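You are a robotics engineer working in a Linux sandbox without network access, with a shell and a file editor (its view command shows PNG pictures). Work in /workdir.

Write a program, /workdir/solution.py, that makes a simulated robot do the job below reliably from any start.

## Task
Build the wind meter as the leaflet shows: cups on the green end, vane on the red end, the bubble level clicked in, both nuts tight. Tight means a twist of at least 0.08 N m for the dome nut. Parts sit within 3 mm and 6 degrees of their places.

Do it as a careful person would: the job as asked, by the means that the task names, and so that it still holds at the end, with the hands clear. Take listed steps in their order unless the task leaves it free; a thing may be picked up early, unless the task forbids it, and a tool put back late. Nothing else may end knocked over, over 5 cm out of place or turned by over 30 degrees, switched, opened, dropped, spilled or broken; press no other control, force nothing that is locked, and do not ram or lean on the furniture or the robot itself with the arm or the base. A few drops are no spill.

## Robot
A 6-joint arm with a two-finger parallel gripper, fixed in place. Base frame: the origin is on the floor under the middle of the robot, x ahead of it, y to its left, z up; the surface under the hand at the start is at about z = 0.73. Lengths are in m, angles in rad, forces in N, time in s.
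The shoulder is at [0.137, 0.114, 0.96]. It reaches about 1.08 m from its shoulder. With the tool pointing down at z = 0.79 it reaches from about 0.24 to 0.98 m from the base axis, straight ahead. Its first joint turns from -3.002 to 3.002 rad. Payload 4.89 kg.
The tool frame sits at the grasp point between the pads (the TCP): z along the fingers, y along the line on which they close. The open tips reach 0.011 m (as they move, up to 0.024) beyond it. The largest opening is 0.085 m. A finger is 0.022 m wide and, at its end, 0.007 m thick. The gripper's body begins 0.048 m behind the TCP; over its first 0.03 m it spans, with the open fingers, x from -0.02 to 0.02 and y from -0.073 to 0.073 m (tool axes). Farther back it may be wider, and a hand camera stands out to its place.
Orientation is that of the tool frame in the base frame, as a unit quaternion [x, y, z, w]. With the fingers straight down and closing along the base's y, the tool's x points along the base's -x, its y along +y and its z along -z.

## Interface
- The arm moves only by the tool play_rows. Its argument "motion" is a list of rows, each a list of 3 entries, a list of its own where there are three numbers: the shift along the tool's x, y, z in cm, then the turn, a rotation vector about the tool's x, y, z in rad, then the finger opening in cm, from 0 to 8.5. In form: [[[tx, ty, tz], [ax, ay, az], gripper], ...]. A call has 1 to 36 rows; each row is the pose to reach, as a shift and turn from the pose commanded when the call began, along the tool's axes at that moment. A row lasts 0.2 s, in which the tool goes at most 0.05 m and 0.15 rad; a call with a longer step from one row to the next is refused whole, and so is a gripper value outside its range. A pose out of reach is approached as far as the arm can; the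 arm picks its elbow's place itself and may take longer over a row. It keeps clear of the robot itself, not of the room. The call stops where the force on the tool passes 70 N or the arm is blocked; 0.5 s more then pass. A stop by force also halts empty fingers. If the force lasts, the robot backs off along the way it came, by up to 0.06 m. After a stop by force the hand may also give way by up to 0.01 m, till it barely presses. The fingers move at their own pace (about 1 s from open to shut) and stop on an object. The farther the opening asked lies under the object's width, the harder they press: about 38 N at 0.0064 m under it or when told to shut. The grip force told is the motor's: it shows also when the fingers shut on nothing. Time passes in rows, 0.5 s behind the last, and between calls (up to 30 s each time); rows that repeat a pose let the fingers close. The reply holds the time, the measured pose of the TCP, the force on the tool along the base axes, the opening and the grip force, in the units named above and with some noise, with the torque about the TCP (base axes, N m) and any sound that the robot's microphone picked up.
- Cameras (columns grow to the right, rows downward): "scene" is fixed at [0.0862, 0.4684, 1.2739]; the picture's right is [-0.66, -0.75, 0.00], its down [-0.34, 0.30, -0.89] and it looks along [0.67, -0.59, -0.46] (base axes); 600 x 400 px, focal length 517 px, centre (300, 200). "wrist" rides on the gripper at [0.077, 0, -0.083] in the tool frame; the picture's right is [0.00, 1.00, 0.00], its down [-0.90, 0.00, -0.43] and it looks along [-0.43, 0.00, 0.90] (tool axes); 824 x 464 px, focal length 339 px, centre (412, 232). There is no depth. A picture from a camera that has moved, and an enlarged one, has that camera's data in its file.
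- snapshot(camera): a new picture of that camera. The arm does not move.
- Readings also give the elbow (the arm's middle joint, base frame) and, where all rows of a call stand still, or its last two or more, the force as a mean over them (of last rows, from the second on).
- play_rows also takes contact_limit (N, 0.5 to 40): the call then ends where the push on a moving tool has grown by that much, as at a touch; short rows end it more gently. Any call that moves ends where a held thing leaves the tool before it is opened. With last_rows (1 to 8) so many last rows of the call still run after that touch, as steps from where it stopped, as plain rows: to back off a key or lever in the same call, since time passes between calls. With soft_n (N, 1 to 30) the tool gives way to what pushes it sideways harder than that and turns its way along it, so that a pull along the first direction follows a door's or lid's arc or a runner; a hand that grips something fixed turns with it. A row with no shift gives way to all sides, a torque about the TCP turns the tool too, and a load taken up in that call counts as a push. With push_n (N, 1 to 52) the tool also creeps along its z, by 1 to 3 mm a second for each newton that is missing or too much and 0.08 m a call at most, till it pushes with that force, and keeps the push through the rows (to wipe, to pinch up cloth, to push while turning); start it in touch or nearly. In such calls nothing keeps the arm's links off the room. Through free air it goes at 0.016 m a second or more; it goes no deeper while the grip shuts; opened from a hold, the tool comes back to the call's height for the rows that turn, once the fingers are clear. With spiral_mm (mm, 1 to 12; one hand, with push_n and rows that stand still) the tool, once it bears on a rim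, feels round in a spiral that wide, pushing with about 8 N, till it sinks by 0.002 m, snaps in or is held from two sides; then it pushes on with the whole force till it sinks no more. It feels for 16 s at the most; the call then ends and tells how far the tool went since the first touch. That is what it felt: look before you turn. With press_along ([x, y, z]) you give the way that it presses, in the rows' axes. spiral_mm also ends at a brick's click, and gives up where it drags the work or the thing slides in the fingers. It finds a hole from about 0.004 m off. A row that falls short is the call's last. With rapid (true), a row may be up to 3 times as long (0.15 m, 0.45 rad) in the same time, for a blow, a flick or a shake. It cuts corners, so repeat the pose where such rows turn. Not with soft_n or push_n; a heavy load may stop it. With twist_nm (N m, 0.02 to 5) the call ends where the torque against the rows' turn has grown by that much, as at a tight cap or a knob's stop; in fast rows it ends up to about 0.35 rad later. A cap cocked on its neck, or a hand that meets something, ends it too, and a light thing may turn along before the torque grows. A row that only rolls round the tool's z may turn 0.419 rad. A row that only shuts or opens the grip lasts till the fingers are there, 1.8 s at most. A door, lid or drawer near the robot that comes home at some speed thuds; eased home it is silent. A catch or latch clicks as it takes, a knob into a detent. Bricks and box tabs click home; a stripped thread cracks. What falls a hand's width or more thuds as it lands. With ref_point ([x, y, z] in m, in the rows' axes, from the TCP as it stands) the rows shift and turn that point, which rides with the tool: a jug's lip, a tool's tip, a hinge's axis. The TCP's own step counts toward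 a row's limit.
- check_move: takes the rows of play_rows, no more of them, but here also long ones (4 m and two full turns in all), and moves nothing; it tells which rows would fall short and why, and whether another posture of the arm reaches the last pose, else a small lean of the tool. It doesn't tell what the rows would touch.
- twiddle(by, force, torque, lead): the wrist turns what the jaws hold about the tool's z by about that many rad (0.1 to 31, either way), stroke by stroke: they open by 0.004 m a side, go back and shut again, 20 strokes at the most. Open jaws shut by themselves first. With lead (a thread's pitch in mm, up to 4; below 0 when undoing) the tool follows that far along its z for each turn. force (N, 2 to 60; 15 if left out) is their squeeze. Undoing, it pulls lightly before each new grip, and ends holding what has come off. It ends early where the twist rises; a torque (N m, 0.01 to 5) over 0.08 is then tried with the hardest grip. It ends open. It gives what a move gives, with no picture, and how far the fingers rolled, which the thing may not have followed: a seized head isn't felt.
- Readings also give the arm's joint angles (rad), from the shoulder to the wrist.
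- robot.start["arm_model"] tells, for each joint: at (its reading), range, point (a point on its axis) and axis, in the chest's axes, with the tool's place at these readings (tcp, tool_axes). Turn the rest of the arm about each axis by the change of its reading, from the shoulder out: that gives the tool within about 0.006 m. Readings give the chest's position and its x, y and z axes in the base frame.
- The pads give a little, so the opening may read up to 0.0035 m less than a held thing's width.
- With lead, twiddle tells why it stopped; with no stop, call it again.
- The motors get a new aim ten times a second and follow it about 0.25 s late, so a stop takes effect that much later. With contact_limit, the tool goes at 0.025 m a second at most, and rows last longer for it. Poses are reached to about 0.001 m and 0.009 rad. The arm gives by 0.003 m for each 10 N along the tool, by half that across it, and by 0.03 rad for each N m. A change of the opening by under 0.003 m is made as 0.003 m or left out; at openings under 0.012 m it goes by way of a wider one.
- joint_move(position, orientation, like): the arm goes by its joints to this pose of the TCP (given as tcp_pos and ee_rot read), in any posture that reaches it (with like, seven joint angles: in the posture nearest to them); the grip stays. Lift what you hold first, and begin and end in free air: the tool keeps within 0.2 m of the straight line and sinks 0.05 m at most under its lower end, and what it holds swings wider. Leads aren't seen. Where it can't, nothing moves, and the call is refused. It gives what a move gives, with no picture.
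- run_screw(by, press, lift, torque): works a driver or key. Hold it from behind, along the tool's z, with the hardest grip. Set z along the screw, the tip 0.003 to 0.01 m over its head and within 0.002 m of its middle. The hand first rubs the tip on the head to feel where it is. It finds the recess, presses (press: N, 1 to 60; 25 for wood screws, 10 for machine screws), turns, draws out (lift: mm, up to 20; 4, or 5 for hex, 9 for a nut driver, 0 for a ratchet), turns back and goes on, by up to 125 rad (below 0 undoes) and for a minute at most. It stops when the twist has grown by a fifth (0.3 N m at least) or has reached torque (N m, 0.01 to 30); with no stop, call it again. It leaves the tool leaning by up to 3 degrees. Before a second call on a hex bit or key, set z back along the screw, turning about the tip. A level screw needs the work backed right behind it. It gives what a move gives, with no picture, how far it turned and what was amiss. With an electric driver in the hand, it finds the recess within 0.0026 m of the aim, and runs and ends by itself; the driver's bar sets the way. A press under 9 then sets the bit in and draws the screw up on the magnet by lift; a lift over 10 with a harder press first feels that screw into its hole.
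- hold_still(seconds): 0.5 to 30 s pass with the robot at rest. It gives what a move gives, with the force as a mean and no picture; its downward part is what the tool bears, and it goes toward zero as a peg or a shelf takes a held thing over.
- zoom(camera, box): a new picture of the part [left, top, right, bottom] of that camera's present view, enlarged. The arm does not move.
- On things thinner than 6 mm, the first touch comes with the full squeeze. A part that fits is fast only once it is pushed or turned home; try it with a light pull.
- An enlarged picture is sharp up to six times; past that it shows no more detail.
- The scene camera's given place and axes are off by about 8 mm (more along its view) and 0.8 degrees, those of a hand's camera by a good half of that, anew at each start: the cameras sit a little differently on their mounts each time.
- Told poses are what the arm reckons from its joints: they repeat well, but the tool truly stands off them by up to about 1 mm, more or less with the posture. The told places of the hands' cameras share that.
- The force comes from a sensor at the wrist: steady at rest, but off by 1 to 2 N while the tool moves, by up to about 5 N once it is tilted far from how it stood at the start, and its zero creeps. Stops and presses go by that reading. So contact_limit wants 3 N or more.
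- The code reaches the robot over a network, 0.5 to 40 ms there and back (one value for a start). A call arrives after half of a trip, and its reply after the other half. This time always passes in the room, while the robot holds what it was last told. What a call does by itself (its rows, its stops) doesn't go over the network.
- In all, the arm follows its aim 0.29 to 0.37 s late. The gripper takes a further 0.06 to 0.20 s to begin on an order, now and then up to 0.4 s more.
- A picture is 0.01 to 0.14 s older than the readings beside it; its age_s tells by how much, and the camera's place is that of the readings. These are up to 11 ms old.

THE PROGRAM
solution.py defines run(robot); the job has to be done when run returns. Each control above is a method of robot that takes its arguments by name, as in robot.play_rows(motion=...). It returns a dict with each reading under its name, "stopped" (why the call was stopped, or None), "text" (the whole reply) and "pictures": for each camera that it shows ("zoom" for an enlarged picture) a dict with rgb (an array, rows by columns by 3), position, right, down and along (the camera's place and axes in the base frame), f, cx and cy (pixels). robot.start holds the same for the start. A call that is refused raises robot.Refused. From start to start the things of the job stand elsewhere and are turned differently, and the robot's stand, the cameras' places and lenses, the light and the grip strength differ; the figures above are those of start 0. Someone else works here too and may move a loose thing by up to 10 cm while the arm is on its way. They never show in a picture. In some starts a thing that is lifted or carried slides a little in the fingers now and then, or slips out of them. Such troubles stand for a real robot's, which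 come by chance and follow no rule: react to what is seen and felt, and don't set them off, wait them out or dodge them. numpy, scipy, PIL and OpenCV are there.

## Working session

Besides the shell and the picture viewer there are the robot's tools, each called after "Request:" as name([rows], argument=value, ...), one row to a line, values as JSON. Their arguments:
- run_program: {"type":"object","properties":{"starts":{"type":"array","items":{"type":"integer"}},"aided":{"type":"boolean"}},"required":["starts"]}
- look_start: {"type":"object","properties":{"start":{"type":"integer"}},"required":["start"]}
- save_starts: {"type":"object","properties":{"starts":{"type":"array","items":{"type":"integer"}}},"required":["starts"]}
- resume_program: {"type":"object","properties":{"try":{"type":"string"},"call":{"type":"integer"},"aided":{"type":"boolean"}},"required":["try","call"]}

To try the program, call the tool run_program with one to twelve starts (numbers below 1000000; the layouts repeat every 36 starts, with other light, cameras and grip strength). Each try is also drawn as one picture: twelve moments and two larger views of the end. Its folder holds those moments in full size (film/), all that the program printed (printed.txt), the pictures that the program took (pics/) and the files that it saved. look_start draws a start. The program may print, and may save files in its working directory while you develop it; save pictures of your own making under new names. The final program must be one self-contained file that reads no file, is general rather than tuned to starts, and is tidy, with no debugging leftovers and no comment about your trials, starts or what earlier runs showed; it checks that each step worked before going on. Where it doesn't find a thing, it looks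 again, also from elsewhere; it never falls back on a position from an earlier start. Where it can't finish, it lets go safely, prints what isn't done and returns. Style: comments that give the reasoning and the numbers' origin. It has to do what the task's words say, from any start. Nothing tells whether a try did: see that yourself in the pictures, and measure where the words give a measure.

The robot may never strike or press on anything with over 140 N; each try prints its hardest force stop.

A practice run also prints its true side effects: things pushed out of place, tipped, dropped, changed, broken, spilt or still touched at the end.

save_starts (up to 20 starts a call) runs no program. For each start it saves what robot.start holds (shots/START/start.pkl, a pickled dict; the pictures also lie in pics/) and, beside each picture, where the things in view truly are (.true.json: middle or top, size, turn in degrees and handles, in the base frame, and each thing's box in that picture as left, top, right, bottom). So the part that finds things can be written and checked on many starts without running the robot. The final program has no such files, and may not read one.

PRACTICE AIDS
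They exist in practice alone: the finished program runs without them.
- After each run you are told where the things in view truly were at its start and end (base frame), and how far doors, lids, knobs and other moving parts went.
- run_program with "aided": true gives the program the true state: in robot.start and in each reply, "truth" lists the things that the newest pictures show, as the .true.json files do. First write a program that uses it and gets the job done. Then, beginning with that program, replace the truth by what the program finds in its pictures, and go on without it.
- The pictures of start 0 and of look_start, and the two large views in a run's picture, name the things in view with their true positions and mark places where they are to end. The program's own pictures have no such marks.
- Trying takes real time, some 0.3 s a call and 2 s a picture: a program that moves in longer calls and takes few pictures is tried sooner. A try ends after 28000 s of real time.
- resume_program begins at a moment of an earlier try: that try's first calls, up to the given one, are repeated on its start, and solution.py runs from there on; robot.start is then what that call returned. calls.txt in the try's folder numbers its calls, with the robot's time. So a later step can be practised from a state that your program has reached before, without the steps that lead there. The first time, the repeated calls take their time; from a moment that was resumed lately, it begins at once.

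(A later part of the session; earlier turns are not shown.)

```bash
cd /workdir/dev && cat p7_hand.py
```

```text
# ----------------------------------------------------------------------------------------
# Handling: taking parts, checking them in the hand, pushing them home, putting them down
# ----------------------------------------------------------------------------------------

# How a round part is held, in mm: its width there, and how far the tips stay over its underside.
HOLDS = {LEVEL: (20, 5.5), SPEED_SENSOR: (27, 1.8), DIRECTION_SENSOR: (27, 1.8), TALL_HOUSING: (27, 25),
         SHORT_HOUSING: (38, 3), BEARING: (18.8, 0), CUP_HUB: (42, 3), VANE_HUB: (42, 3), NUT: (24, 2.5)}
PLAY = 10 * MM      # the fingers open this much wider than a part
SQUEEZE = 7 * MM    # and shut this much narrower, which gives their full force
YAWS = np.arange(-180, 180, 15) * DEG
LEANS = np.array([0, 10, -10, 20, -20, 30, -30, 40, -40]) * DEG
# Where to try next when a part catches. Bores and sockets take a miss of about 0.7 mm.
ASIDE = [radius * MM * level_way((first + angle) * DEG)
         for radius, first in ((0.8, 0), (1.4, 45), (2.0, 0)) for angle in (0, 180, 90, 270)]
SPINE = np.r_[np.arange(40)[:, None] * X, np.arange(1, 10)[:, None] * -Z] * MM    # the middle of stem and peg


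class Misfit(Trouble):
    """The held part does not go in; nothing else is in doubt."""


class Grip:
    """The hand's pose in a part's frame, the part's width there, and how unwelcome the grip is.

    Pads that come at a stem askew roll it square as they shut.
    """

    def __init__(self, hand, width, cost, askew=0.0):
        self.hand, self.width, self.cost, self.askew = hand, width, cost, askew

    def on(self, part):
        return part.place @ turn(self.askew * X) @ self.hand


def pads_on(height, yaw, lean, width, low_corner=12 * MM):
    """The hand with the lowest point of its tips at a height. Leaning, it holds near that corner."""
    along = low_corner * np.sin(np.clip(lean, -30 * DEG, 30 * DEG))
    height += (PAD_HALF - abs(along)) * abs(np.sin(lean))
    return shift(height * Z) @ pointing_down(yaw, lean) @ shift([-along, 0, -tip_reach(width)])


def round_grips(shape, leans=LEANS):
    width, tips = np.array(HOLDS[shape]) * MM
    return [Grip(pads_on(tips, yaw, lean, width), width, 6 * abs(lean)) for lean in leans for yaw in YAWS]


# A hub held by its boss, with the tips just over its face, cannot slip under a push.
BOSS_GRIPS = [Grip(pads_on(HUB_FACE + 0.6 * MM, yaw, 0, BOSS_WIDTH), BOSS_WIDTH, 0) for yaw in YAWS]


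def stem_grips(shape):
    """Grips with the pads flat on the stem. At yaw 0 the camera is on the peg's side and sees it.

    A part that stands in its rack or hub is held just outside the peg's head, with the tips
    level with the stem's underside. One that lies is held from the side, outside the hub's rim.
    """
    width, middle = 2 * STEM_HALF, (13 if shape is POINTER else 16) * MM
    grips = [Grip(shift(middle * X) @ pads_on(-2.3 * MM, yaw, 0, width), width, yaw) for yaw in (0, np.pi)]
    if shape is POINTER:
        # Its stem is too short for other grips, but its nose takes the pads from any side.
        return grips + [Grip(shift(BULK[POINTER]) @ turn(side * X) @ pads_on(-4 * MM, yaw, lean, NOSE_WIDTH, 0), NOSE_WIDTH,
                             3 + yaw + abs(side) + 4 * abs(lean))
                        for side in YAWS[5:-4] for lean in LEANS[:5] for yaw in (0, np.pi)]
    grips += [Grip(shift((middle + 6 * MM) * X) @ pads_on(-2.8 * MM, yaw, lean, width, 0), width, 4 + yaw + 6 * abs(lean))
              for lean in 1.2 * LEANS[1:5] for yaw in (0, np.pi)]
    return grips + [Grip(shift((middle + 6 * MM) * X) @ turn(side * X) @ pads_on(-depth, yaw, lean, width, 0), width,
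                         2 + yaw + 3 * abs(lean) + (5 * MM - depth) / MM)
                    for side in (-90 * DEG, 90 * DEG) for lean in 1.2 * LEANS[:7]
                    for depth in (5 * MM, 3 * MM) for yaw in (0, np.pi)]


def tipping_grips(shape):
    """Grips that lean halfway to a round part's side, from either end, or come from that side.

    They serve to set it up again, by a quarter turn at a time.
    """
    width, tips = np.array(HOLDS[shape]) * MM
    band = shape.skin[np.abs(length(shape.skin[:, :2]) - width / 2) < 0.1 * MM, 2]
    middle = shift((band.min() + band.max()) / 2 * Z)
    hands = [pads_on(max(tips - 4 * MM, 1 * MM), yaw, lean * DEG, width, corner * MM)
             for yaw in YAWS[::2] for lean in (40, 50, -40, -50) for corner in (12, 3)]
    hands += [middle @ turn(np.pi * Y) @ inverse(middle) @ hand for hand in hands]
    hands += [middle @ turn(side * Y) @ pads_on(-4 * MM, yaw, 0, width) for side in (-90 * DEG, 90 * DEG) for yaw in (0, np.pi)]
    return [Grip(hand, width, 5) for hand in hands]


def rough_grips(shape):
    """All grips that hold a part well enough to move it, if not to fit it."""
    if shape not in PEGGED:
        return round_grips(shape) + tipping_grips(shape)
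    width, grips = 2 * STEM_HALF, []
    for middle, side, lean, depth, yaw in itertools.product((11, 16, 21, 26), YAWS[::6], 1.4 * LEANS, (6, 3), (0, np.pi)):
        hand = shift(middle * MM * X) @ turn(side * X) @ pads_on(-depth * MM, yaw, lean, width, 0)
        if hand_gap(hand, width + 2 * MM, shape.skin) > 0.5 * MM:
            grips += [Grip(hand, width, 4 * abs(roll) + 2 * abs(lean) + (6 - depth) / 2, roll) for roll in 1.75 * LEANS[:5]]
    # Closing along the stem, the pads meet the peg squarely however the part has rolled.
    for side, aside, depth, yaw in itertools.product(YAWS, (-7, 0, 7), (3, 1), (-90 * DEG, 90 * DEG)):
        hand = shift(SPINE[-1]) @ turn(side * X) @ shift(aside * MM * Y) @ pads_on(-depth * MM, yaw, 0, PEG_WIDTH)
        if hand_gap(hand, PEG_WIDTH + 3 * MM, shape.skin) > 1.2 * MM:
            grips.append(Grip(hand, PEG_WIDTH, 3 - depth / 2))
    return grips + (bowl_grips() if shape is CUP else stem_grips(shape))


def bowl_grips():
    """Grips across a cup's rim. Friction of 0.3 would hold a rim that lies up to 33 degrees askew."""
    width, grips = 2 * BOWL_RADIUS, []
    for around, askew, lean, yaw in itertools.product((45, 65, 90, 115, 135), (0, 15, -15), YAWS, (0, np.pi)):
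        across = shift(BOWL) @ turn((90 - around) * DEG * Y) @ turn((90 - askew) * DEG * X)
        hand = across @ turn(lean * Y) @ pads_on(-6 * MM, yaw, 0, width)
        if hand_gap(hand, width + 3 * MM, CUP.skin) > 1 * MM:
            grips.append(Grip(hand, width, 2 + abs(askew) / 15))
    return grips


def pinched(place):
    """The point of stem, peg or bowl that lies between the tips, given the part's place in the tool frame."""
    spine = apply(place, np.r_[SPINE, [BOWL]])
    return spine[length(spine - (tip_reach(PEG_WIDTH) - 4 * MM) * Z).argmin()]


def squared(place, width):
    """A part's place in the tool frame once the pads have shut on it: centred, and a stem or peg flat between them."""
    face, pivot = place[:3, np.abs(place[1, :3]).argmax()], pinched(place)
    normal = np.cross(face * np.sign(face[1]), Y) * (width <= PEG_WIDTH)
    return shift(pivot * (1, 0, 1)) @ turn(unit(normal) * np.arcsin(length(normal))) @ shift(-pivot) @ place


def way_out(hand):
    """The most nearly upward way that runs along the pads."""
    return unit(Z - hand[2, 1] * hand[:3, 1])


class Hands(Bench):
    def __init__(self, robot):
        super().__init__(robot)
        self.down = Z   # which way was down, in the tool frame, when the held part was taken
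        self.fit_to_use = False     # whether it may be fitted as it is held
        self.astray = []    # the shapes of parts that got lost
        self.refuted = []   # parts that a close look did not find where they seemed to be

    def holders(self, part):
        """The stand or rack that a part is in. The fingers come close to it, and go by feel there."""
        return [thing for thing in self.things if part.place[2, 2] > 0.9 and (
            thing.shape is BEARING_STAND and length((thing.middle - part.middle)[:2]) < 8 * MM
            or thing.shape in (CUP_RACK, VANE_RACK) and part.shape in PEGGED
            and (np.abs(apply(inverse(thing.place), part.place[:3, 3])[:2]) < (8 * MM, thing.shape.high[1])).all())]

    def merit(self, space, hand, width, travel, floor):
        """The room, in mm up to 5, for the open hand on its way in, less a little for an awkward wrist."""
        flipped = is_sideways(hand)
        joints = self.arm.solve(hand, flipped)
        # The last 1.5 mm are gone by feel, so a touch there does no harm.
        room = -1 if joints is None else min(
            space.gap(shift(height * (Z if flipped else way_out(hand))) @ hand, width + PLAY, flipped, floor)
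            for height in (1.5 * MM, travel / 2, travel + 15 * MM))
        if room < 0.5 * MM:
            return -np.inf
        return min(room / MM, 5) - 0.5 * abs(joints[5]) - 3 * flipped * abs(np.cos(joints[4]))

    def choose_grip(self, part, grips, seats, travel, spared=()):
        """The grip and the number of the seat that leave most room at both ends of the carry, or None.

        seats holds pairs of a place for the part and how unwelcome that is. The spared things
        do not count there.
        """
        here, there = self.space(part, *self.holders(part), loaded=False), self.space(part, *spared, loaded=False)
        floor = part.points[:, 2].min() if part.shape in PEGGED or part.place[2, 2] < 0.99 else 0
        known, best = {}, (-np.inf, None)

        def at_seat(hand, width):
            key = tuple(np.round(hand[:3].ravel(), 4) + 0.0)
            if key not in known:
                known[key] = self.merit(there, hand, width, travel, MAT_TOP - 2 * MM)
            return known[key]

        for grip in sorted(grips, key=lambda g: g.cost):
            if 10 - grip.cost < best[0] + 0.5:
                break
            hand = grip.on(part)
            if hand[2, 2] > -0.6:
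                continue
            total = self.merit(here, hand, grip.width, 30 * MM, floor) - grip.cost
            if total == -np.inf or total + 5 < best[0] or hand_gap(hand, grip.width + 7 * MM, part.points) < 0.5 * MM:
                continue
            for number, (seat, cost) in enumerate(seats):
                if total + 5 - cost > best[0] + 0.5:
                    merit = total + at_seat(seat @ grip.hand, grip.width) - cost
                    best = max(best, (merit, (grip, number)), key=lambda choice: choice[0])
        if best[1]: print("   grip", round(best[0], 1), show(best[1][0].hand), best[1][1])    #DEV
        return best[1]

    def choose_seat(self, seats, travel, costs=0):
        """The number of the seat that leaves most room to the hand, as it holds the part."""
        space = self.space(loaded=False)
        merits = [self.merit(space, self.hand_for(seat), self.arm.width, travel, MAT_TOP - 2 * MM) for seat in seats]
        if max(merits, default=-np.inf) == -np.inf:
            raise Trouble(f"there is no room to put the {self.held.shape.name} in its place")
        return int(np.argmax(np.subtract(merits, costs)))

    def inspect(self, part, tilts=None):
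        """Fix a part's place by two close looks from different sides."""
        shape, place, views = part.shape, part.place, []
        near = shift(part.middle + 70 * MM * Z) @ pointing_down(self.arm.bearing(part.middle))
        if shape in PEGGED:
            for slant in (0, 40 * DEG):
                points = np.r_[part.points + 8 * MM, part.points - 8 * MM]
                views.append(self.look_at([part], points, near, slant, views, 0.5 * slant * place[:3, 0], 0.16))
            # Only a socket holds such a part upright, and that holds it true.
            if tilts or self.holders(part):
                place = shift(place[:3, 3]) @ turn(heading(place[:3, 0]) * Z)
                place, met = search(views, shape, place, slack(4, tilts or [0.3, 1, 4]))
            else:
                place, met = best_of(search(views, shape, place @ turn(roll * X), slack(4, [12, 5, 4]))
                                     for roll in np.array([0, -25, 25]) * DEG)
            if shape is CUP and met < 0.62 and not tilts:
                # It is black, and from afar one attitude looks much like another.
                spot = shift([*apply(part.place, BOWL)[:2], MAT_TOP]) @ turn(heading(part.place[:3, 0]) * Z)
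                place, met = best_of([(place, met), locate_anyhow(views, CUP, spot, 18 * DEG)])
        else:
            turns = 10 * DEG if shape in HUBS else 0.0
            for slant in (0, 30 * DEG):
                views.append(self.look_at([part], apply(place, shape.skin), near, slant, views))
                place, met = locate(views[-1:], shape, place, 5 * MM, turns)
                if met < 0.3:
                    break
            place, met = fit(views, shape, place, slack([3, 3, 2], [0.01, 0.01, 3 if turns else 0.01]))
        print("   seen", shape.name, round(met, 2), show(place), "moved", show(inverse(part.place) @ place)); tile("seen", views, shape, place)    #DEV
        if met < 0.4:
            self.refuted.append(Thing(shape, part.place))
            self.astray.append(shape)
            raise Trouble(f"the {shape.name} is not where it was")
        part.place = place

    def hunt(self, shape):
        """Seek a part that may have fallen: by its colours, most of all where these are new. Lists what it finds."""
        known = [thing for thing in self.things if thing.shape in PARTS and thing.score > SURE]
        plan = self.plan_of(self.overview(), known)
        disc = ring(0, np.clip(round(shape.size / MM / 5), 8, 25))
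        marks = [(1, colour, 8, disc) for colour in sorted({colour for weight, colour, _, _ in MARKS[shape] if weight > 0})]
        radius = length(shape.skin - BULK.get(shape, shape.middle)).max()
        for score, spot in plan.search(marks, 4, apart=radius + 10 * MM, before=self.plan_of(self.first_views)):
            if score < 0.06:
                break
            part, views = Thing(shape, spot @ settled(shape, SAME)), []
            points = apply(spot, along_circle(radius + 8 * MM, 12 * MM, 10 * MM)[0])
            near = shift(spot[:3, 3] + 80 * MM * Z) @ pointing_down(self.arm.bearing(spot[:3, 3]))
            try:
                for slant in (0, 35 * DEG):
                    views.append(self.look_at([part], points, near, slant, views))
            except Trouble:
                continue    # what cannot be looked at cannot be taken either
            part.place, met = locate_anyhow(views, shape, spot, np.pi)
            print("   hunt", shape.name, round(score, 2), show(spot)[:2], round(met, 2), show(part.place)); tile("hunt %.2f" % met, views, shape, part.place)    #DEV
            if met > 0.6 and not any(other.shape is shape and part.overlaps(other) for other in known):
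                self.things = [t for t in self.things if t.shape is not shape or t.score > SURE] + [part]
                return [part]
        return []

    def take(self, part, grip):
        self.arm.move(self.grasp(part, grip), step=10 * MM)

    def grasp(self, part, grip):
        """Shut the fingers on a part. Gives the pose that they came from."""
        arm, hand, shape = self.arm, grip.on(part), part.shape
        above = shift(30 * MM * way_out(hand)) @ hand
        self.go(above, grip.width + PLAY)
        arm.move(blend(hand, above, 0.5), step=15 * MM)
        if arm.feel(hand[:3, 3] - arm.aim[:3, 3], step=2.5 * MM):
            if arm.place[2, 3] > hand[2, 3] + 2.5 * MM:
                arm.move(above)
                raise Trouble(f"the fingers met something at the {shape.name}")
            arm.move(raised(arm.place, 1 * MM))
        arm.grip(grip.width - SQUEEZE)
        print("   took", round(arm.width * 1e3, 1), arm.force, show(inverse(hand) @ arm.place))    #DEV
        if not grip.width - 3.5 * MM < arm.width < grip.width + (1.2 if shape in PEGGED and not grip.askew else 2.5) * MM:
            arm.grip(grip.width + PLAY)
            arm.move(above)
            raise Trouble(f"the fingers missed the {shape.name}")
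        view = self.look_in_hand(shape, part.place)
        if shape in PEGGED:
            part.place = squared(inverse(view.hand) @ part.place, grip.width)
        else:
            # The part still stands on its ground, so its height is sure and one look tells the rest.
            place = locate([view], shape, part.place, 2.5 * MM, 2 * DEG * (shape in HUBS))[0]
            print("   gripped", show(inverse(part.place) @ place)); tile("gripped", [view], shape, place)    #DEV
            part.place = inverse(view.hand) @ place
        self.things.remove(part)
        self.fit_to_use = True
        self.held, self.down, arm.loaded = part, -arm.place[2, :3], True
        dump_held(self, view, "standing")    #DEV
        return above

    def look_in_hand(self, shape, place):
        """A picture of a part between the fingers, or of its peg alone where that faces the camera."""
        peg_shows = shape in PEGGED and place[:3, 0] @ self.arm.place[:3, 0] < 0
        return self.look(apply(place, shape.skin[shape.skin[:, 0] < 5 * MM] if peg_shows else shape.skin))

    def check_held(self):
        """See whether the part has moved between the fingers.

        One picture tells little along its line of sight. So the part is taken to have turned
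        between the pads and slid either down or along them, and that only where it fits clearly better.
        """
        arm, part = self.arm, self.held
        if not arm.holding:
            raise Trouble(f"the {part.shape.name} is not in the hand")
        view = self.look_in_hand(part.shape, arm.place @ part.place)
        dump_held(self, view, "carried")    #DEV
        pivot = pinched(part.place) if part.shape in PEGGED else part.middle
        frame = shift(pivot) @ turn(np.cross(Z, self.down))
        shape, frame = assembled("held", [(part.shape, inverse(frame) @ part.place)]), view.hand @ frame
        stayed, met = fit([view], shape, frame, slack([0.03, 0.3, 0.3], [0.02, 0.2, 0.02]))
        slides = []
        for way in (Z, X):
            places = spread(stayed, (shift, way, 6 * MM, 0.4 * MM), (turn, Y, 16 * DEG, 2 * DEG))
            moved = places[rate_places([view], shape, places, 0.4 * MM).argmax()]
            slides.append(fit([view], shape, moved, slack(0.07 + way, [0.02, 1.5, 0.02]), 0.8 * MM))
        moved, better = max(slides, key=lambda slide: slide[1] - 0.02 * length((slide[0] - stayed)[:3, 3]) / MM)
        print("   in hand", round(met, 2), show(inverse(frame) @ stayed), round(better, 2), show(inverse(frame) @ moved), round(arm.width * 1e3, 1))    #DEV
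        tile("held %.2f" % met, [view], shape, stayed)    #DEV
        if better > met + 0.2: print("   SLID"); tile("slid %.2f" % better, [view], shape, moved)    #DEV
        part.place = inverse(view.hand) @ (moved if better > met + 0.2 else stayed) @ inverse(frame) @ view.hand @ part.place
        if max(met, better) < 0.3 and self.fit_to_use:
            self.fit_to_use = False
            raise Misfit(f"the {part.shape.name} has shifted in the hand")

    def hand_for(self, place):
        return place @ inverse(self.held.place)

    def let_go(self, height):
        """Open the fingers and draw them away from the part, to a height over it. Gives the part."""
        arm, part = self.arm, self.held
        part.place = arm.place @ part.place
        self.things.append(part)
        self.held, arm.loaded = None, False
        arm.grip(max(arm.opening, min(arm.width + PLAY, OPEN)))
        if is_sideways(arm.aim):
            arm.move(arm.aim @ shift(-25 * MM * Z), step=10 * MM)
        self.rise(height)
        return part

    def rise(self, height, rest=0):
        """Go up. The robot halts once on the way if it takes the parting for a lost hold."""
        goal = raised(self.arm.aim, height)
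        if self.arm.move(goal, step=20 * MM, rest=rest):
            self.arm.move(goal, step=20 * MM, rest=rest)

    def spare_places(self, part):
        """Ways for a part to rest at a free spot of the mat, each with how unwelcome it is.

        A round one stands upright or else lies with its top toward the robot, which can then set it up.
        """
        shape, others = part.shape, cKDTree(self.space(part).points[:, :2])
        if shape in PEGGED:
            rolls = {CUP: (90, 65, 115, 140, 40, -90), TAIL: (90, -90), POINTER: (75, -75, 105, -105)}[shape]
            rests = [(yaw, lying(shape, roll * DEG), 2 * rank) for rank, roll in enumerate(rolls) for yaw in YAWS[::3]]
        else:
            rests = [(yaw, SAME, 0) for yaw in YAWS[::3]]
            rests += [(yaw, settled(shape, turn(-90 * DEG * Y) @ turn(spin * Z)), 10) for yaw in YAWS[9:16:3] for spin in YAWS[::6]]
        if part is self.held:   # as a last resort, just as it hangs
            rests.append((0, settled(shape, turn(-self.arm.bearing(self.arm.place[:3, 3]) * Z) @ self.arm.place @ part.place), 50))
        places = [(shift(spot) @ turn((self.arm.bearing(spot) + yaw) * Z) @ attitude, cost)
                  for spot in self.free_spots(part) for yaw, attitude, cost in rests]
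        outlines = [apply(place, shape.skin[::5]) for place, _ in places]
        return [entry for entry, points in zip(places, outlines) if others.query(points[:, :2])[0].min() > 6 * MM
                and (np.abs(apply(inverse(self.mat), points)[:, :2]) < MAT_HALF - 15 * MM).all()]

    def set_down(self, place):
        self.go(self.hand_for(raised(place, 25 * MM)))
        self.check_held()
        self.arm.move(self.hand_for(raised(place, 12 * MM)))
        self.arm.feel(-20 * MM * Z, step=1.5 * MM)
        self.let_go(45 * MM)

    def lay_nearer(self, part):
        """Take a part in whatever way there is, and lay it where any grip is open."""
        places = self.spare_places(part)
        grips = [grip for grip in rough_grips(part.shape) if not (grip.askew and self.holders(part))]
        choice = self.choose_grip(part, grips, places, 10 * MM)
        if choice is not None:
            print("   lay nearer", part.shape.name, show(part.place), show(places[choice[1]][0]), show(choice[0].on(part)))    #DEV
            self.take(part, choice[0])
            self.fit_to_use = False
            self.set_down(places[choice[1]][0])
        return choice is not None

    def drag_clear(self, part):
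        """Where the fingers find no room round a part, put their tips on it and draw it into the open."""
        arm, space = self.arm, self.space(part)
        spot = apply(part.place, BOWL if part.shape is CUP else part.shape.middle)
        spot[2] = part.points[length((part.points - spot)[:, :2]) < 20 * MM, 2].max()
        options = []
        for way, yaw, lean in itertools.product(map(level_way, YAWS[::2]), YAWS[::2], LEANS[:7]):
            hands = [shift(spot + step * way) @ pads_on(0, yaw, lean, 0, 0) for step in (0, 20 * MM, 40 * MM)]
            if arm.solve(raised(hands[0], 30 * MM)) is not None and min(space.gap(hand, 0) for hand in hands) > 2 * MM:
                room = sum(space.tree.query(part.points[::4] + step * way + 3 * MM * Z)[0].clip(0, 20 * MM).mean()
                           for step in (10 * MM, 25 * MM, 40 * MM))
                options.append((room - 0.01 * abs(lean) + 0.002 * way @ unit(arm.base - spot), hands))
        if not options:
            raise Trouble(f"there is no room to take the {part.shape.name}")
        first, _, last = max(options, key=lambda option: option[0])[1]
        print("   drag", show(first), show(last))    #DEV
        self.go(raised(first, 30 * MM), 0)
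        arm.move(raised(first, 6 * MM))
        arm.feel((part.points[:, 2].min() + 2 * MM - spot[2] - 6 * MM) * Z, step=1.5 * MM)
        print("   drag touch", show(inverse(first) @ arm.place), arm.force)    #DEV
        arm.move(raised(arm.aim, -1.5 * MM))
        arm.feel(last[:3, 3] - first[:3, 3], 12, 4 * MM)
        self.rise(40 * MM)

    def lower(self, seat, stages, near, entered, along):
        """Lower the held part by feel until it rests near its seat.

        stages holds heights over the seat, each with the length of the rows that lead to it.
        Where the part catches it is lifted and tried just beside. Under the height entered it
        would only drag its shaft or hub along, so there it is rubbed in first.
        """
        arm, hand, rubs = self.arm, self.hand_for(seat), 0
        for aside in ASIDE:
            for level, step in stages:
                way = hand[2, 3] + level - arm.aim[2, 3]
                if way < -step and arm.feel(way * Z, step=step):
                    break
            height = arm.place[2, 3] - hand[2, 3]
            print("   lowered", show(inverse(seat) @ arm.place @ self.held.place), arm.force)    #DEV
            if height < -2.5 * MM or not arm.holding:
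                break
            if height < near:
                return
            rubs += height < entered
            if not (height < entered and rubs < 5 and self.rub(along)):
                arm.move(shift(aside) @ raised(hand, height + 2 * MM), rest=1)
        self.rise(max(stages[0][0] - height, 0) + 20 * MM)
        raise Misfit(f"the {self.held.shape.name} does not go into its place")

    def rub(self, along, press=2 * MM):
        """Press on with about 4 N and rub through the middle, in ever new directions. True once the hand gives."""
        arm = self.arm
        start, height = arm.aim, arm.place[2, 3]
        pressed = raised(start, -press)
        for way in (level_way(along + angle * DEG) for angle in (0, 90, 45, 135, 0, 90)):
            arm.move(pressed, shift(1.5 * MM * way) @ pressed, shift(-1.5 * MM * way) @ pressed, pressed, step=1 * MM, rest=1)
            print("      rub %.1f" % ((arm.place[2, 3] - height) / MM), arm.force)    #DEV
            if (height - arm.place[2, 3]) / press > 0.65:
                return True
        arm.move(start)
        return False
```

```bash
cd /workdir/dev && sed -n 1,400p p8_job.py
```

```text
# ----------------------------------------------------------------------------------------
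# The job
# ----------------------------------------------------------------------------------------

TIGHT = 0.14    # N m; the 0.08 asked for, and room for the wrist's sensor to read high
LEVEL_HEIGHT = 51.7 * MM


class End:
    """One end of the cross arm: its shaft, and the heights in mm at which its parts come to sit."""

    def __init__(self, offset, top, heights, sockets):
        self.offset, self.top = offset, top * MM
        self.heights = {shape: height * MM for shape, height in heights.items()}
        self.sockets = sockets      # what goes into the hub, by the socket's angle
        self.filled = {}
        self.tip = None             # where the shaft's tip is
        self.measured = False       # whether its height has been seen too
        self.parts = []

    def part(self, *shapes):
        return next((part for part in self.parts if part.shape in shapes), None)

    @property
    def rotor(self):
        """The hub and what stands in its sockets."""
        return [part for part in self.parts if part.shape in HUBS + PEGGED]

    def seat(self, shape):
        return shift(self.tip + (self.heights[shape] - self.top) * Z)

    def free_sockets(self, shape):
        return [angle for angle, kind in self.sockets.items() if kind is shape and angle not in self.filled]


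def socket_at(angle):
    """A part's place in a hub's frame."""
    return turn(angle * Z) @ shift([SOCKET_RADIUS, 0, HUB_FACE + STEM_HALF])


def about(point, angle):
    return shift(point) @ turn(angle * Z) @ shift(-point)


class Job(Hands):
    def __init__(self, robot):
        super().__init__(robot)
        self.green = End(GREEN, 135.6, {SPEED_SENSOR: 51.5, TALL_HOUSING: 51.8, BEARING: 98.4, CUP_HUB: 104.5,
                                        VANE_HUB: 104.5, NUT: 126.6}, {angle * DEG: CUP for angle in (0, 120, 240)})
        self.red = End(RED, 113.6, {DIRECTION_SENSOR: 51.5, SHORT_HOUSING: 51.8, BEARING: 76.4, VANE_HUB: 82.5,
                                    CUP_HUB: 82.5, NUT: 104.6}, {np.pi: TAIL, 0.0: POINTER})
        self.ends = self.green, self.red
        self.fitted = []

    # Keeping track

    @property
    def cross_arm(self):
        return self.all(CROSS_ARM)[0]

    @property
    def north(self):
        """The way that the arrow on the cross arm points."""
        return heading(self.red.tip - self.green.tip)

    @property
    def loose(self):
        return [thing for thing in self.things if thing.shape in PARTS and thing not in self.fitted]

    @property
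    def wanted(self):
        """The parts that should be lying about."""
        shapes = list(PARTS)
        for thing in self.fitted + [self.held] * bool(self.held):
            shapes.remove(thing.shape)
        return shapes

    def level_seat(self):
        return shift(np.mean([end.tip + (LEVEL_HEIGHT - end.top) * Z for end in self.ends], 0))

    def loose_parts(self, shape):
        """Those of a shape: first any that the cups will overhang, then lying ones, which like a free hub."""
        found = [thing for thing in self.loose if thing.shape is shape]
        sure = [thing for thing in found if thing.score > SURE]
        if not sure and (not found or shape in self.astray):
            sure = self.hunt(shape)
        found = sure or found
        if not found:
            raise Trouble(f"the {shape.name} is not in sight")
        return sorted(found, key=lambda part: (min(length((part.place[:3, 3] - self.green.tip)[:2]), 0.16),
                                               part.place[2, 2] > 0.9, -self.space(part).tree.query(part.middle)[0]))

    def take_stock(self, views):
        plan = self.plan_of(views)
        self.things = take_stock(plan, FIXTURES, [])
        if not self.all(CROSS_ARM):
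            raise Trouble("the cross arm is not in sight")
        self.things += take_stock(plan, PARTS, self.things)
        self.things += [Thing(BEARING_STAND, raised(t.place, -ORIGIN_HEIGHT[BEARING])) for t in self.all(BEARING)]
        for end in self.ends:
            end.tip = apply(self.cross_arm.place @ end.offset, end.top * Z)
        print("   stock", len(self.things), [(t.shape.name[:9], round(t.score, 2)) for t in self.things if t.score < 0.45])    #DEV

    def find_everything(self):
        views = self.first_views = self.first_survey()
        self.take_stock(views)
        if not any(self.calibrate_on(bearing, views)
                   for bearing in sorted(self.all(BEARING), key=lambda thing: length(thing.middle - self.arm.base))):
            raise Trouble("the camera could not be squared up")
        self.take_stock(views)
        if len(self.loose) < len(PARTS):
            self.survey_again(20 * DEG)

    def survey_again(self, slant=0.0):
        """Find all things anew that are not fitted. Gives the views."""
        views = self.overview(slant)
        for found in take_stock(self.plan_of(views), FIXTURES, []):
            for known in self.all(found.shape) or [found]:
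                if found.shape is CROSS_ARM:
                    # Once the housings are on, its two ends look alike.
                    place = found.place @ turn((found.place[:3, 0] @ known.place[:3, 0] < 0) * np.pi * Z)
                    if length(apply(place, CROSS_ARM.skin) - known.points).max() > 4 * MM:
                        self.move_assembly(place @ inverse(known.place))
                    for end in self.ends:
                        miss = (apply(place, end.offset[:3, 3]) - end.tip) * (1, 1, 0)
                        if length(miss) > 5 * MM:
                            self.note_tip(end, end.tip + miss)
                else:
                    self.things = [thing for thing in self.things if thing is not known] + [found]
        kept = [thing for thing in self.things if thing not in self.loose]
        plan = self.plan_of(views, [self.cross_arm] + self.fitted)
        self.things = kept + take_stock(plan, self.wanted, [t for t in kept if t.shape is not BEARING_STAND], self.refuted)
        print("   again", len(self.loose), "of", len(self.wanted), [(t.shape.name[:9], round(t.score, 2)) for t in self.loose if t.score < 0.45])    #DEV
        return views

    def move_assembly(self, change):
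        for thing in [self.cross_arm] + self.fitted:
            thing.place = change @ thing.place
        for end in self.ends:
            end.tip = apply(change, end.tip)

    def note_tip(self, end, tip):
        for part in end.parts:
            part.place = shift(tip - end.tip) @ part.place
        end.tip = tip
        middle = (self.green.tip + self.red.tip) / 2
        self.cross_arm.place = shift([*middle[:2], MAT_TOP]) @ turn(self.north * Z)

    def note_turn(self, end, angle):
        for part in end.rotor:
            part.place = about(end.tip, angle) @ part.place

    def note_fitted(self, part, seat, end):
        part.place, part.score = seat, 1.0
        self.fitted.append(part)
        end.parts.append(part)

    def note_loose(self, part, end):
        self.fitted.remove(part)
        self.astray.append(part.shape)
        end.parts.remove(part)
        end.filled = {angle: other for angle, other in end.filled.items() if other is not part}

    def find_tip(self, end, near):
        """Look at a shaft's tip, and a bearing that sits on it: twice, unless its height is known."""
        place, views = shift(end.tip), []
        shape = assembled("tip", [(SHAFT_TIP, SAME)] + [(BEARING, inverse(place) @ part.place) for part in end.parts
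                                                         if part.shape is BEARING and part.middle[2] > end.tip[2] - 12 * MM])
        points = apply(place, shape.skin[shape.skin[:, 2] > -9 * MM])
        for slant in (0,) if end.measured else (30 * DEG, 0):
            views.append(self.look_at([self.cross_arm] + end.parts, points, near, slant, views, distance=0.14))
            views[-1].covers = end.rotor[:1]
            place = locate_tip(views[-1], shape, place)
        place, met = fit(views, shape, place, slack([3, 3, 0.1 if end.measured else 2], 0.01), 0.6 * MM * len(views))
        print("   tip", round(met, 2), show(place)[:3], "moved", (place[:3, 3] - end.tip) / MM); tile("tip", views, shape, place)    #DEV
        if met < 0.5:
            raise Trouble("the tip of a shaft is not where it was")
        end.measured = True
        self.note_tip(end, place[:3, 3])

    def find_rotor(self, end, near):
        """Look from two sides at a hub, which may have turned on its shaft. Gives the views."""
        hub, views = end.rotor[0], []
        top = end.part(NUT) or Thing(SHAFT_TIP, shift(end.tip))
        whole = assembled("rotor", [(part.shape, inverse(hub.place) @ part.place) for part in end.rotor + [top]])
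        place, points = hub.place, hub.middle + 1.4 * (hub.points - hub.middle)
        for slant in (0, 35 * DEG):
            views.append(self.look_at([self.cross_arm] + end.parts, points, near, slant, views))
            if len(views) == 1:
                place = locate(views, whole, place, 6 * MM, 60 * DEG if hub.shape is CUP_HUB else np.pi)[0]
        place, met = locate(views, whole, place, 2 * MM, 4 * DEG)
        if len(end.filled) < len(end.sockets):
            # Parts droop in their sockets, so the hub alone gives the last tenths.
            for view in views:
                view.covers = [Thing(part.shape, place @ inverse(hub.place) @ part.place) for part in end.rotor[1:]]
            place, met = fit(views, hub.shape, place, slack([2, 2, 0.5], [0.05, 0.05, 3]))
        print("   rotor", round(met, 2), show(place), "moved", show(inverse(hub.place) @ place)); tile("rotor", views, hub.shape if len(end.filled) < len(end.sockets) else whole, place)    #DEV
        if met < 0.3:
            raise Trouble(f"the {hub.shape.name} is not where it was")
        self.note_turn(end, heading(place[:3, 0]) - heading(hub.place[:3, 0]))
        self.note_tip(end, end.tip + (place[:3, 3] - hub.place[:3, 3]) * (1, 1, 0))
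        return views

    def find_dropped(self, part):
        """Whether a part that slipped out just over its shaft, socket or seat has dropped in there."""
        shape = part.shape
        seats = [(self.level_seat(), 3 * MM, None, None)] * (shape is LEVEL)
        for end in self.ends:
            seats += [(end.rotor[0].place @ socket_at(angle), 5 * MM, end, angle) for angle in end.free_sockets(shape)]
            if shape in end.heights:
                lowest = shift(end.tip - 5 * MM * Z) if shape in (BEARING, NUT) else end.seat(shape)
                seats.append((lowest, end.tip[2] + 6 * MM - lowest[2, 3], end, None))
        seat, travel, end, socket = min(seats, key=lambda entry: length((entry[0] - part.place)[:2, 3]))
        if length((seat - part.place)[:2, 3]) > 10 * MM:
            return False
        if shape in PEGGED:
            end.filled[socket] = part
            self.note_fitted(part, seat, end)
            self.check_plugged(end, socket, part)
            return True
        middle = shift(seat[:3, 3] + travel / 2 * Z) @ turn(heading(part.place[:3, 0]) * Z)
        places = spread(middle, (shift, Z, travel / 2 + MM, MM), (shift, X, 3 * MM, MM), (shift, Y, 3 * MM, MM))
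        points, views = np.r_[apply(places[0], shape.skin), apply(places[-1], shape.skin)], []
        near = shift(part.middle + 50 * MM * Z) @ pointing_down(self.arm.bearing(part.middle))
        for slant in (35 * DEG, 10 * DEG):
            views.append(self.look_at([part, self.cross_arm] + self.fitted, points, near, slant, views))
        place, met = search(views, shape, places[rate_places(views, shape, places, MM).argmax()],
                            slack(1, [3, 3, 12 if shape in HUBS else 0.01]))
        print("   dropped", shape.name, round(met, 2), show(inverse(seat) @ place)); tile("dropped %.2f" % met, views, shape, place)    #DEV
        if met < 0.42:
            return False
        part.place, part.score = shift(place[:3, 3]) @ turn(heading(place[:3, 0]) * Z), 1.0
        if end:
            self.note_fitted(part, part.place, end)
        return True

    def over(self, end):
        return shift(end.tip + 60 * MM * Z) @ pointing_down(self.arm.bearing(end.tip))

    # Moves that several steps share

    def plan_pick(self, shape, grips, seats, travel, spared=()):
        """A part that can be taken to one of the seats, its grip and the seat's number."""
        for _ in range(5):
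            parts = self.loose_parts(shape)
            for part in parts:
                self.inspect(part)
                choice = (shape in PEGGED or part.place[2, 2] > 0.99) and self.choose_grip(part, grips, seats, travel, spared)
                if choice:
                    return part, *choice
            overhanging = [end for end in self.ends for other in end.rotor[1:]
                           if length((other.points - parts[0].middle)[:, :2]).min() < 0.09]
            if overhanging and self.holders(parts[0]):
                self.turn_rotor(overhanging[0], 45 * DEG)
                raise Trouble(f"the {overhanging[0].rotor[0].shape.name} had to be turned out of the way")
            if not any(self.lay_nearer(part) for part in parts):
                self.drag_clear(parts[0])
                self.survey_again()
        raise Trouble(f"there is no room to take the {shape.name}")

    def carry(self, shape, grips, ends, seat, travel, yaws=YAWS):
        """Take a round part, unless it is in the hand already, and hold it just over its way in.

        seat is a function, as the cross arm is looked at on the way. Gives the place aimed at.
        """
        if self.held and self.held.shape is not shape:
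            self.put_aside()
        if not self.held:
            self.take(*self.plan_pick(shape, grips, [(seat() @ turn(yaw * Z), 0) for yaw in yaws], travel)[:2])
        turned = turn(yaws[self.choose_seat([seat() @ turn(yaw * Z) for yaw in yaws], travel)] * Z)
        for end in ends:
            self.find_tip(end, self.hand_for(raised(seat() @ turned, travel + 20 * MM)))
        place = seat() @ turned
        self.go(self.hand_for(raised(place, travel + 15 * MM)))
        self.check_held()
        self.arm.settle(self.hand_for(raised(place, travel + 3 * MM)))
        return place

    def slide_down(self, shape, grips, end, seat, yaws=YAWS):
        """Carry a part to a shaft that it slides on freely, and lower it to its seat. Gives that."""
        travel = max(end.tip[2] - seat()[2, 3], 0)
        place = self.carry(shape, grips, [end], seat, travel, yaws)
        # The rows are short where the bore meets the tip and, 10 mm on, the step at the thread's end.
        bore = travel - 20 * MM * (shape in (TALL_HOUSING, SHORT_HOUSING))
        stages = (bore + 3 * MM, 3 * MM), (max(bore - 16 * MM, 5 * MM), 1.5 * MM), (5 * MM, 3 * MM), (-5 * MM, 1 * MM)
        self.lower(place, stages, 2 * MM, bore - 3 * MM, self.north)
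        return place

    def take_back(self, part, end, grips):
        """Take hold of a part that has dropped onto a shaft."""
        seat = raised(part.place, end.seat(part.shape)[2, 3] - part.place[2, 3])
        choice = self.choose_grip(part, grips, [(seat, 0)], end.tip[2] - seat[2, 3])
        if not choice:
            raise Trouble(f"there is no room to take the {part.shape.name}")
        self.grasp(part, choice[0])
        self.note_loose(part, end)

    def push(self, height, hardest, end=None, sound=None):
        """Push down toward a height, 2.5 mm or about 5 N at a time. Gives how far short the tool stayed.

        A thing that slid is home, or caught, once it stands 16 N more. The cross arm starts to
        tip at 8 N on an end, 65 mm outside its foot; aiming inward holds it up by its shaft.
        """
        arm = self.arm
        arm.move(rest=2)
        start, first, force, sliding = arm.aim, arm.place[:3, 3], 0.0, np.inf
        inward = unit((self.cross_arm.middle - end.tip) * (1, 1, 0)) if end else np.zeros(3)
        depth, step, tipped = 0.0, 2.5 * MM, 0.0
        for _ in range(40):
            before, depth = arm.place[2, 3], depth + step
            lever = 65 * MM / (before - MAT_TOP - 20 * MM)
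            tipped += max((first - arm.place[:3, 3]) @ inward - 1.2 * MM, 0)
            aside = (max(force - 4, 0) * lever / STIFFNESS + min(tipped, 4 * MM)) * inward
            stopped = arm.move(shift(aside - depth * Z) @ start, step=5 * MM, rest=2)
            force, short, gone = arm.force[2] - arm.zero[2], arm.place[2, 3] - height, before - arm.place[2, 3]
            print("      push %.1f" % (short / MM), arm.force - arm.zero, (arm.place[:3, 3] - first) @ inward / MM, arm.width, re.findall("ft_torque: (.*)", arm.told)[-1:])    #DEV
            slides = gone > 0.7 * step and force > 8
            step, sliding = 5 * MM if slides and short > 11 * MM else 2.5 * MM, force if slides else sliding
            if stopped or force > min(hardest, sliding + 16) or short < -3 * MM or (sound and sound in arm.told):
                break
        self.ease(raised(start, arm.place[2, 3] - first[2] + 0.5 * MM))
        return short

    def ease(self, aim):
        """Take the load off: rise while the cross arm springs back, then follow it if its foot has slid."""
        arm = self.arm
        for _ in range(7):
            arm.move(aim, step=5 * MM, rest=2)
            load = arm.force - arm.zero
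            print("      eased", load, arm.place[:3, 3] / MM, arm.width)    #DEV
            if load[2] > 2.5:
                aim = raised(aim, (load[2] - 1) / STIFFNESS)
            elif length(load[:2]) > 2:
                aim = shift(load * (1, 1, 0) / (1.4 * STIFFNESS)) @ aim
            else:
                return

    def tips_over(self, top, clear):
        """Bring the shut fingertips clear above top, whose y is the line to close on. Gives the hand on it."""
        arm = self.arm
        hands = [top @ pads_on(0, yaw, 0, 0, 0) for yaw in (0, np.pi)]
        hands = [hand for hand in hands if arm.solve(raised(hand, clear)) is not None]
        if not hands:
            raise Trouble("there is no room to press")
        hand = min(hands, key=lambda h: abs(arm.solve(raised(h, clear))[5] - arm.joints[5]))
        self.go(raised(hand, clear), 0)
        return hand

    def press_with_tips(self, hand, hardest, end=None, sound=None):
        """From above, touch what stands at hand, push on it and come back up."""
        arm = self.arm
        clear = arm.aim[2, 3] - hand[2, 3]
        arm.settle(raised(hand, clear))
        arm.feel(-(clear + 2 * MM) * Z, step=2 * MM)
        print("   tips touch %.1f" % ((arm.place[2, 3] - hand[2, 3]) / MM), arm.width)    #DEV
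        short = self.push(hand[2, 3], hardest, end, sound)
        self.rise(clear - short)
        return short

    def turn_rotor(self, end, angle):
        """Turn a hub on its shaft by its rim. The pads sit 6 mm toward a socket, clear of the other two."""
        arm, hub, space = self.arm, end.rotor[0], self.space(*end.rotor)
        width = HOLDS[hub.shape][0] * MM
        options = []
        for socket, yaw, lean in itertools.product(end.sockets, (0, np.pi), LEANS[:5]):
            hand = hub.place @ turn(socket * Z) @ shift(6 * MM * X) @ pads_on(7 * MM, yaw, lean, width, 0)
            path = [about(hub.place[:3, 3], share * angle) @ hand for share in np.linspace(0, 1, 13)]
            joints = [arm.solve(raised(hand, 40 * MM)) for hand in path]
            if (all(j is not None for j in joints) and np.abs(np.diff(joints, axis=0)).max() < 1
                    and min(hand_gap(path[0], width + PLAY, part.points) for part in end.rotor) > 1.5 * MM
                    and min(space.gap(hand, width + PLAY) for hand in path) > 1.5 * MM):
                options.append((10 * abs(lean) + abs(joints[0][5] - arm.joints[5]), path))
        if not options:
            raise Trouble(f"the {hub.shape.name} cannot be turned")
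        path = min(options, key=lambda option: option[0])[1]
        self.go(raised(path[0], 40 * MM), width + PLAY)
        arm.move(raised(path[0], 28 * MM))
        if not arm.feel(-28 * MM * Z, step=3 * MM):
            arm.grip(width - SQUEEZE)
            arm.move(*path[1:], rest=2, twist_nm=0.3)
            print("   turned", np.degrees(angle), arm.width, arm.force, re.findall("ft_torque.*", arm.told)[-2:])    #DEV
            self.note_turn(end, heading(arm.place[:3, 1]) - heading(path[0][:3, 1]))
            arm.grip(width + PLAY)
        self.rise(path[0][2, 3] + 40 * MM - arm.aim[2, 3])

    # The steps

    def bring_near(self):
        """Slide the cross arm in a little if the fingers cannot point straight down over a shaft."""
        arm, cross_arm, width = self.arm, self.cross_arm, 28 * MM

        def in_reach(change, spare=5 * MM):
            change = shift(spare * level_way(arm.bearing(cross_arm.middle))) @ change
            tips = [apply(change, end.tip) for end in self.ends]
            return all(arm.solve(shift(tip + 63 * MM * Z) @ pointing_down(arm.bearing(tip))) is not None for tip in tips)

        if in_reach(SAME):
            return
```

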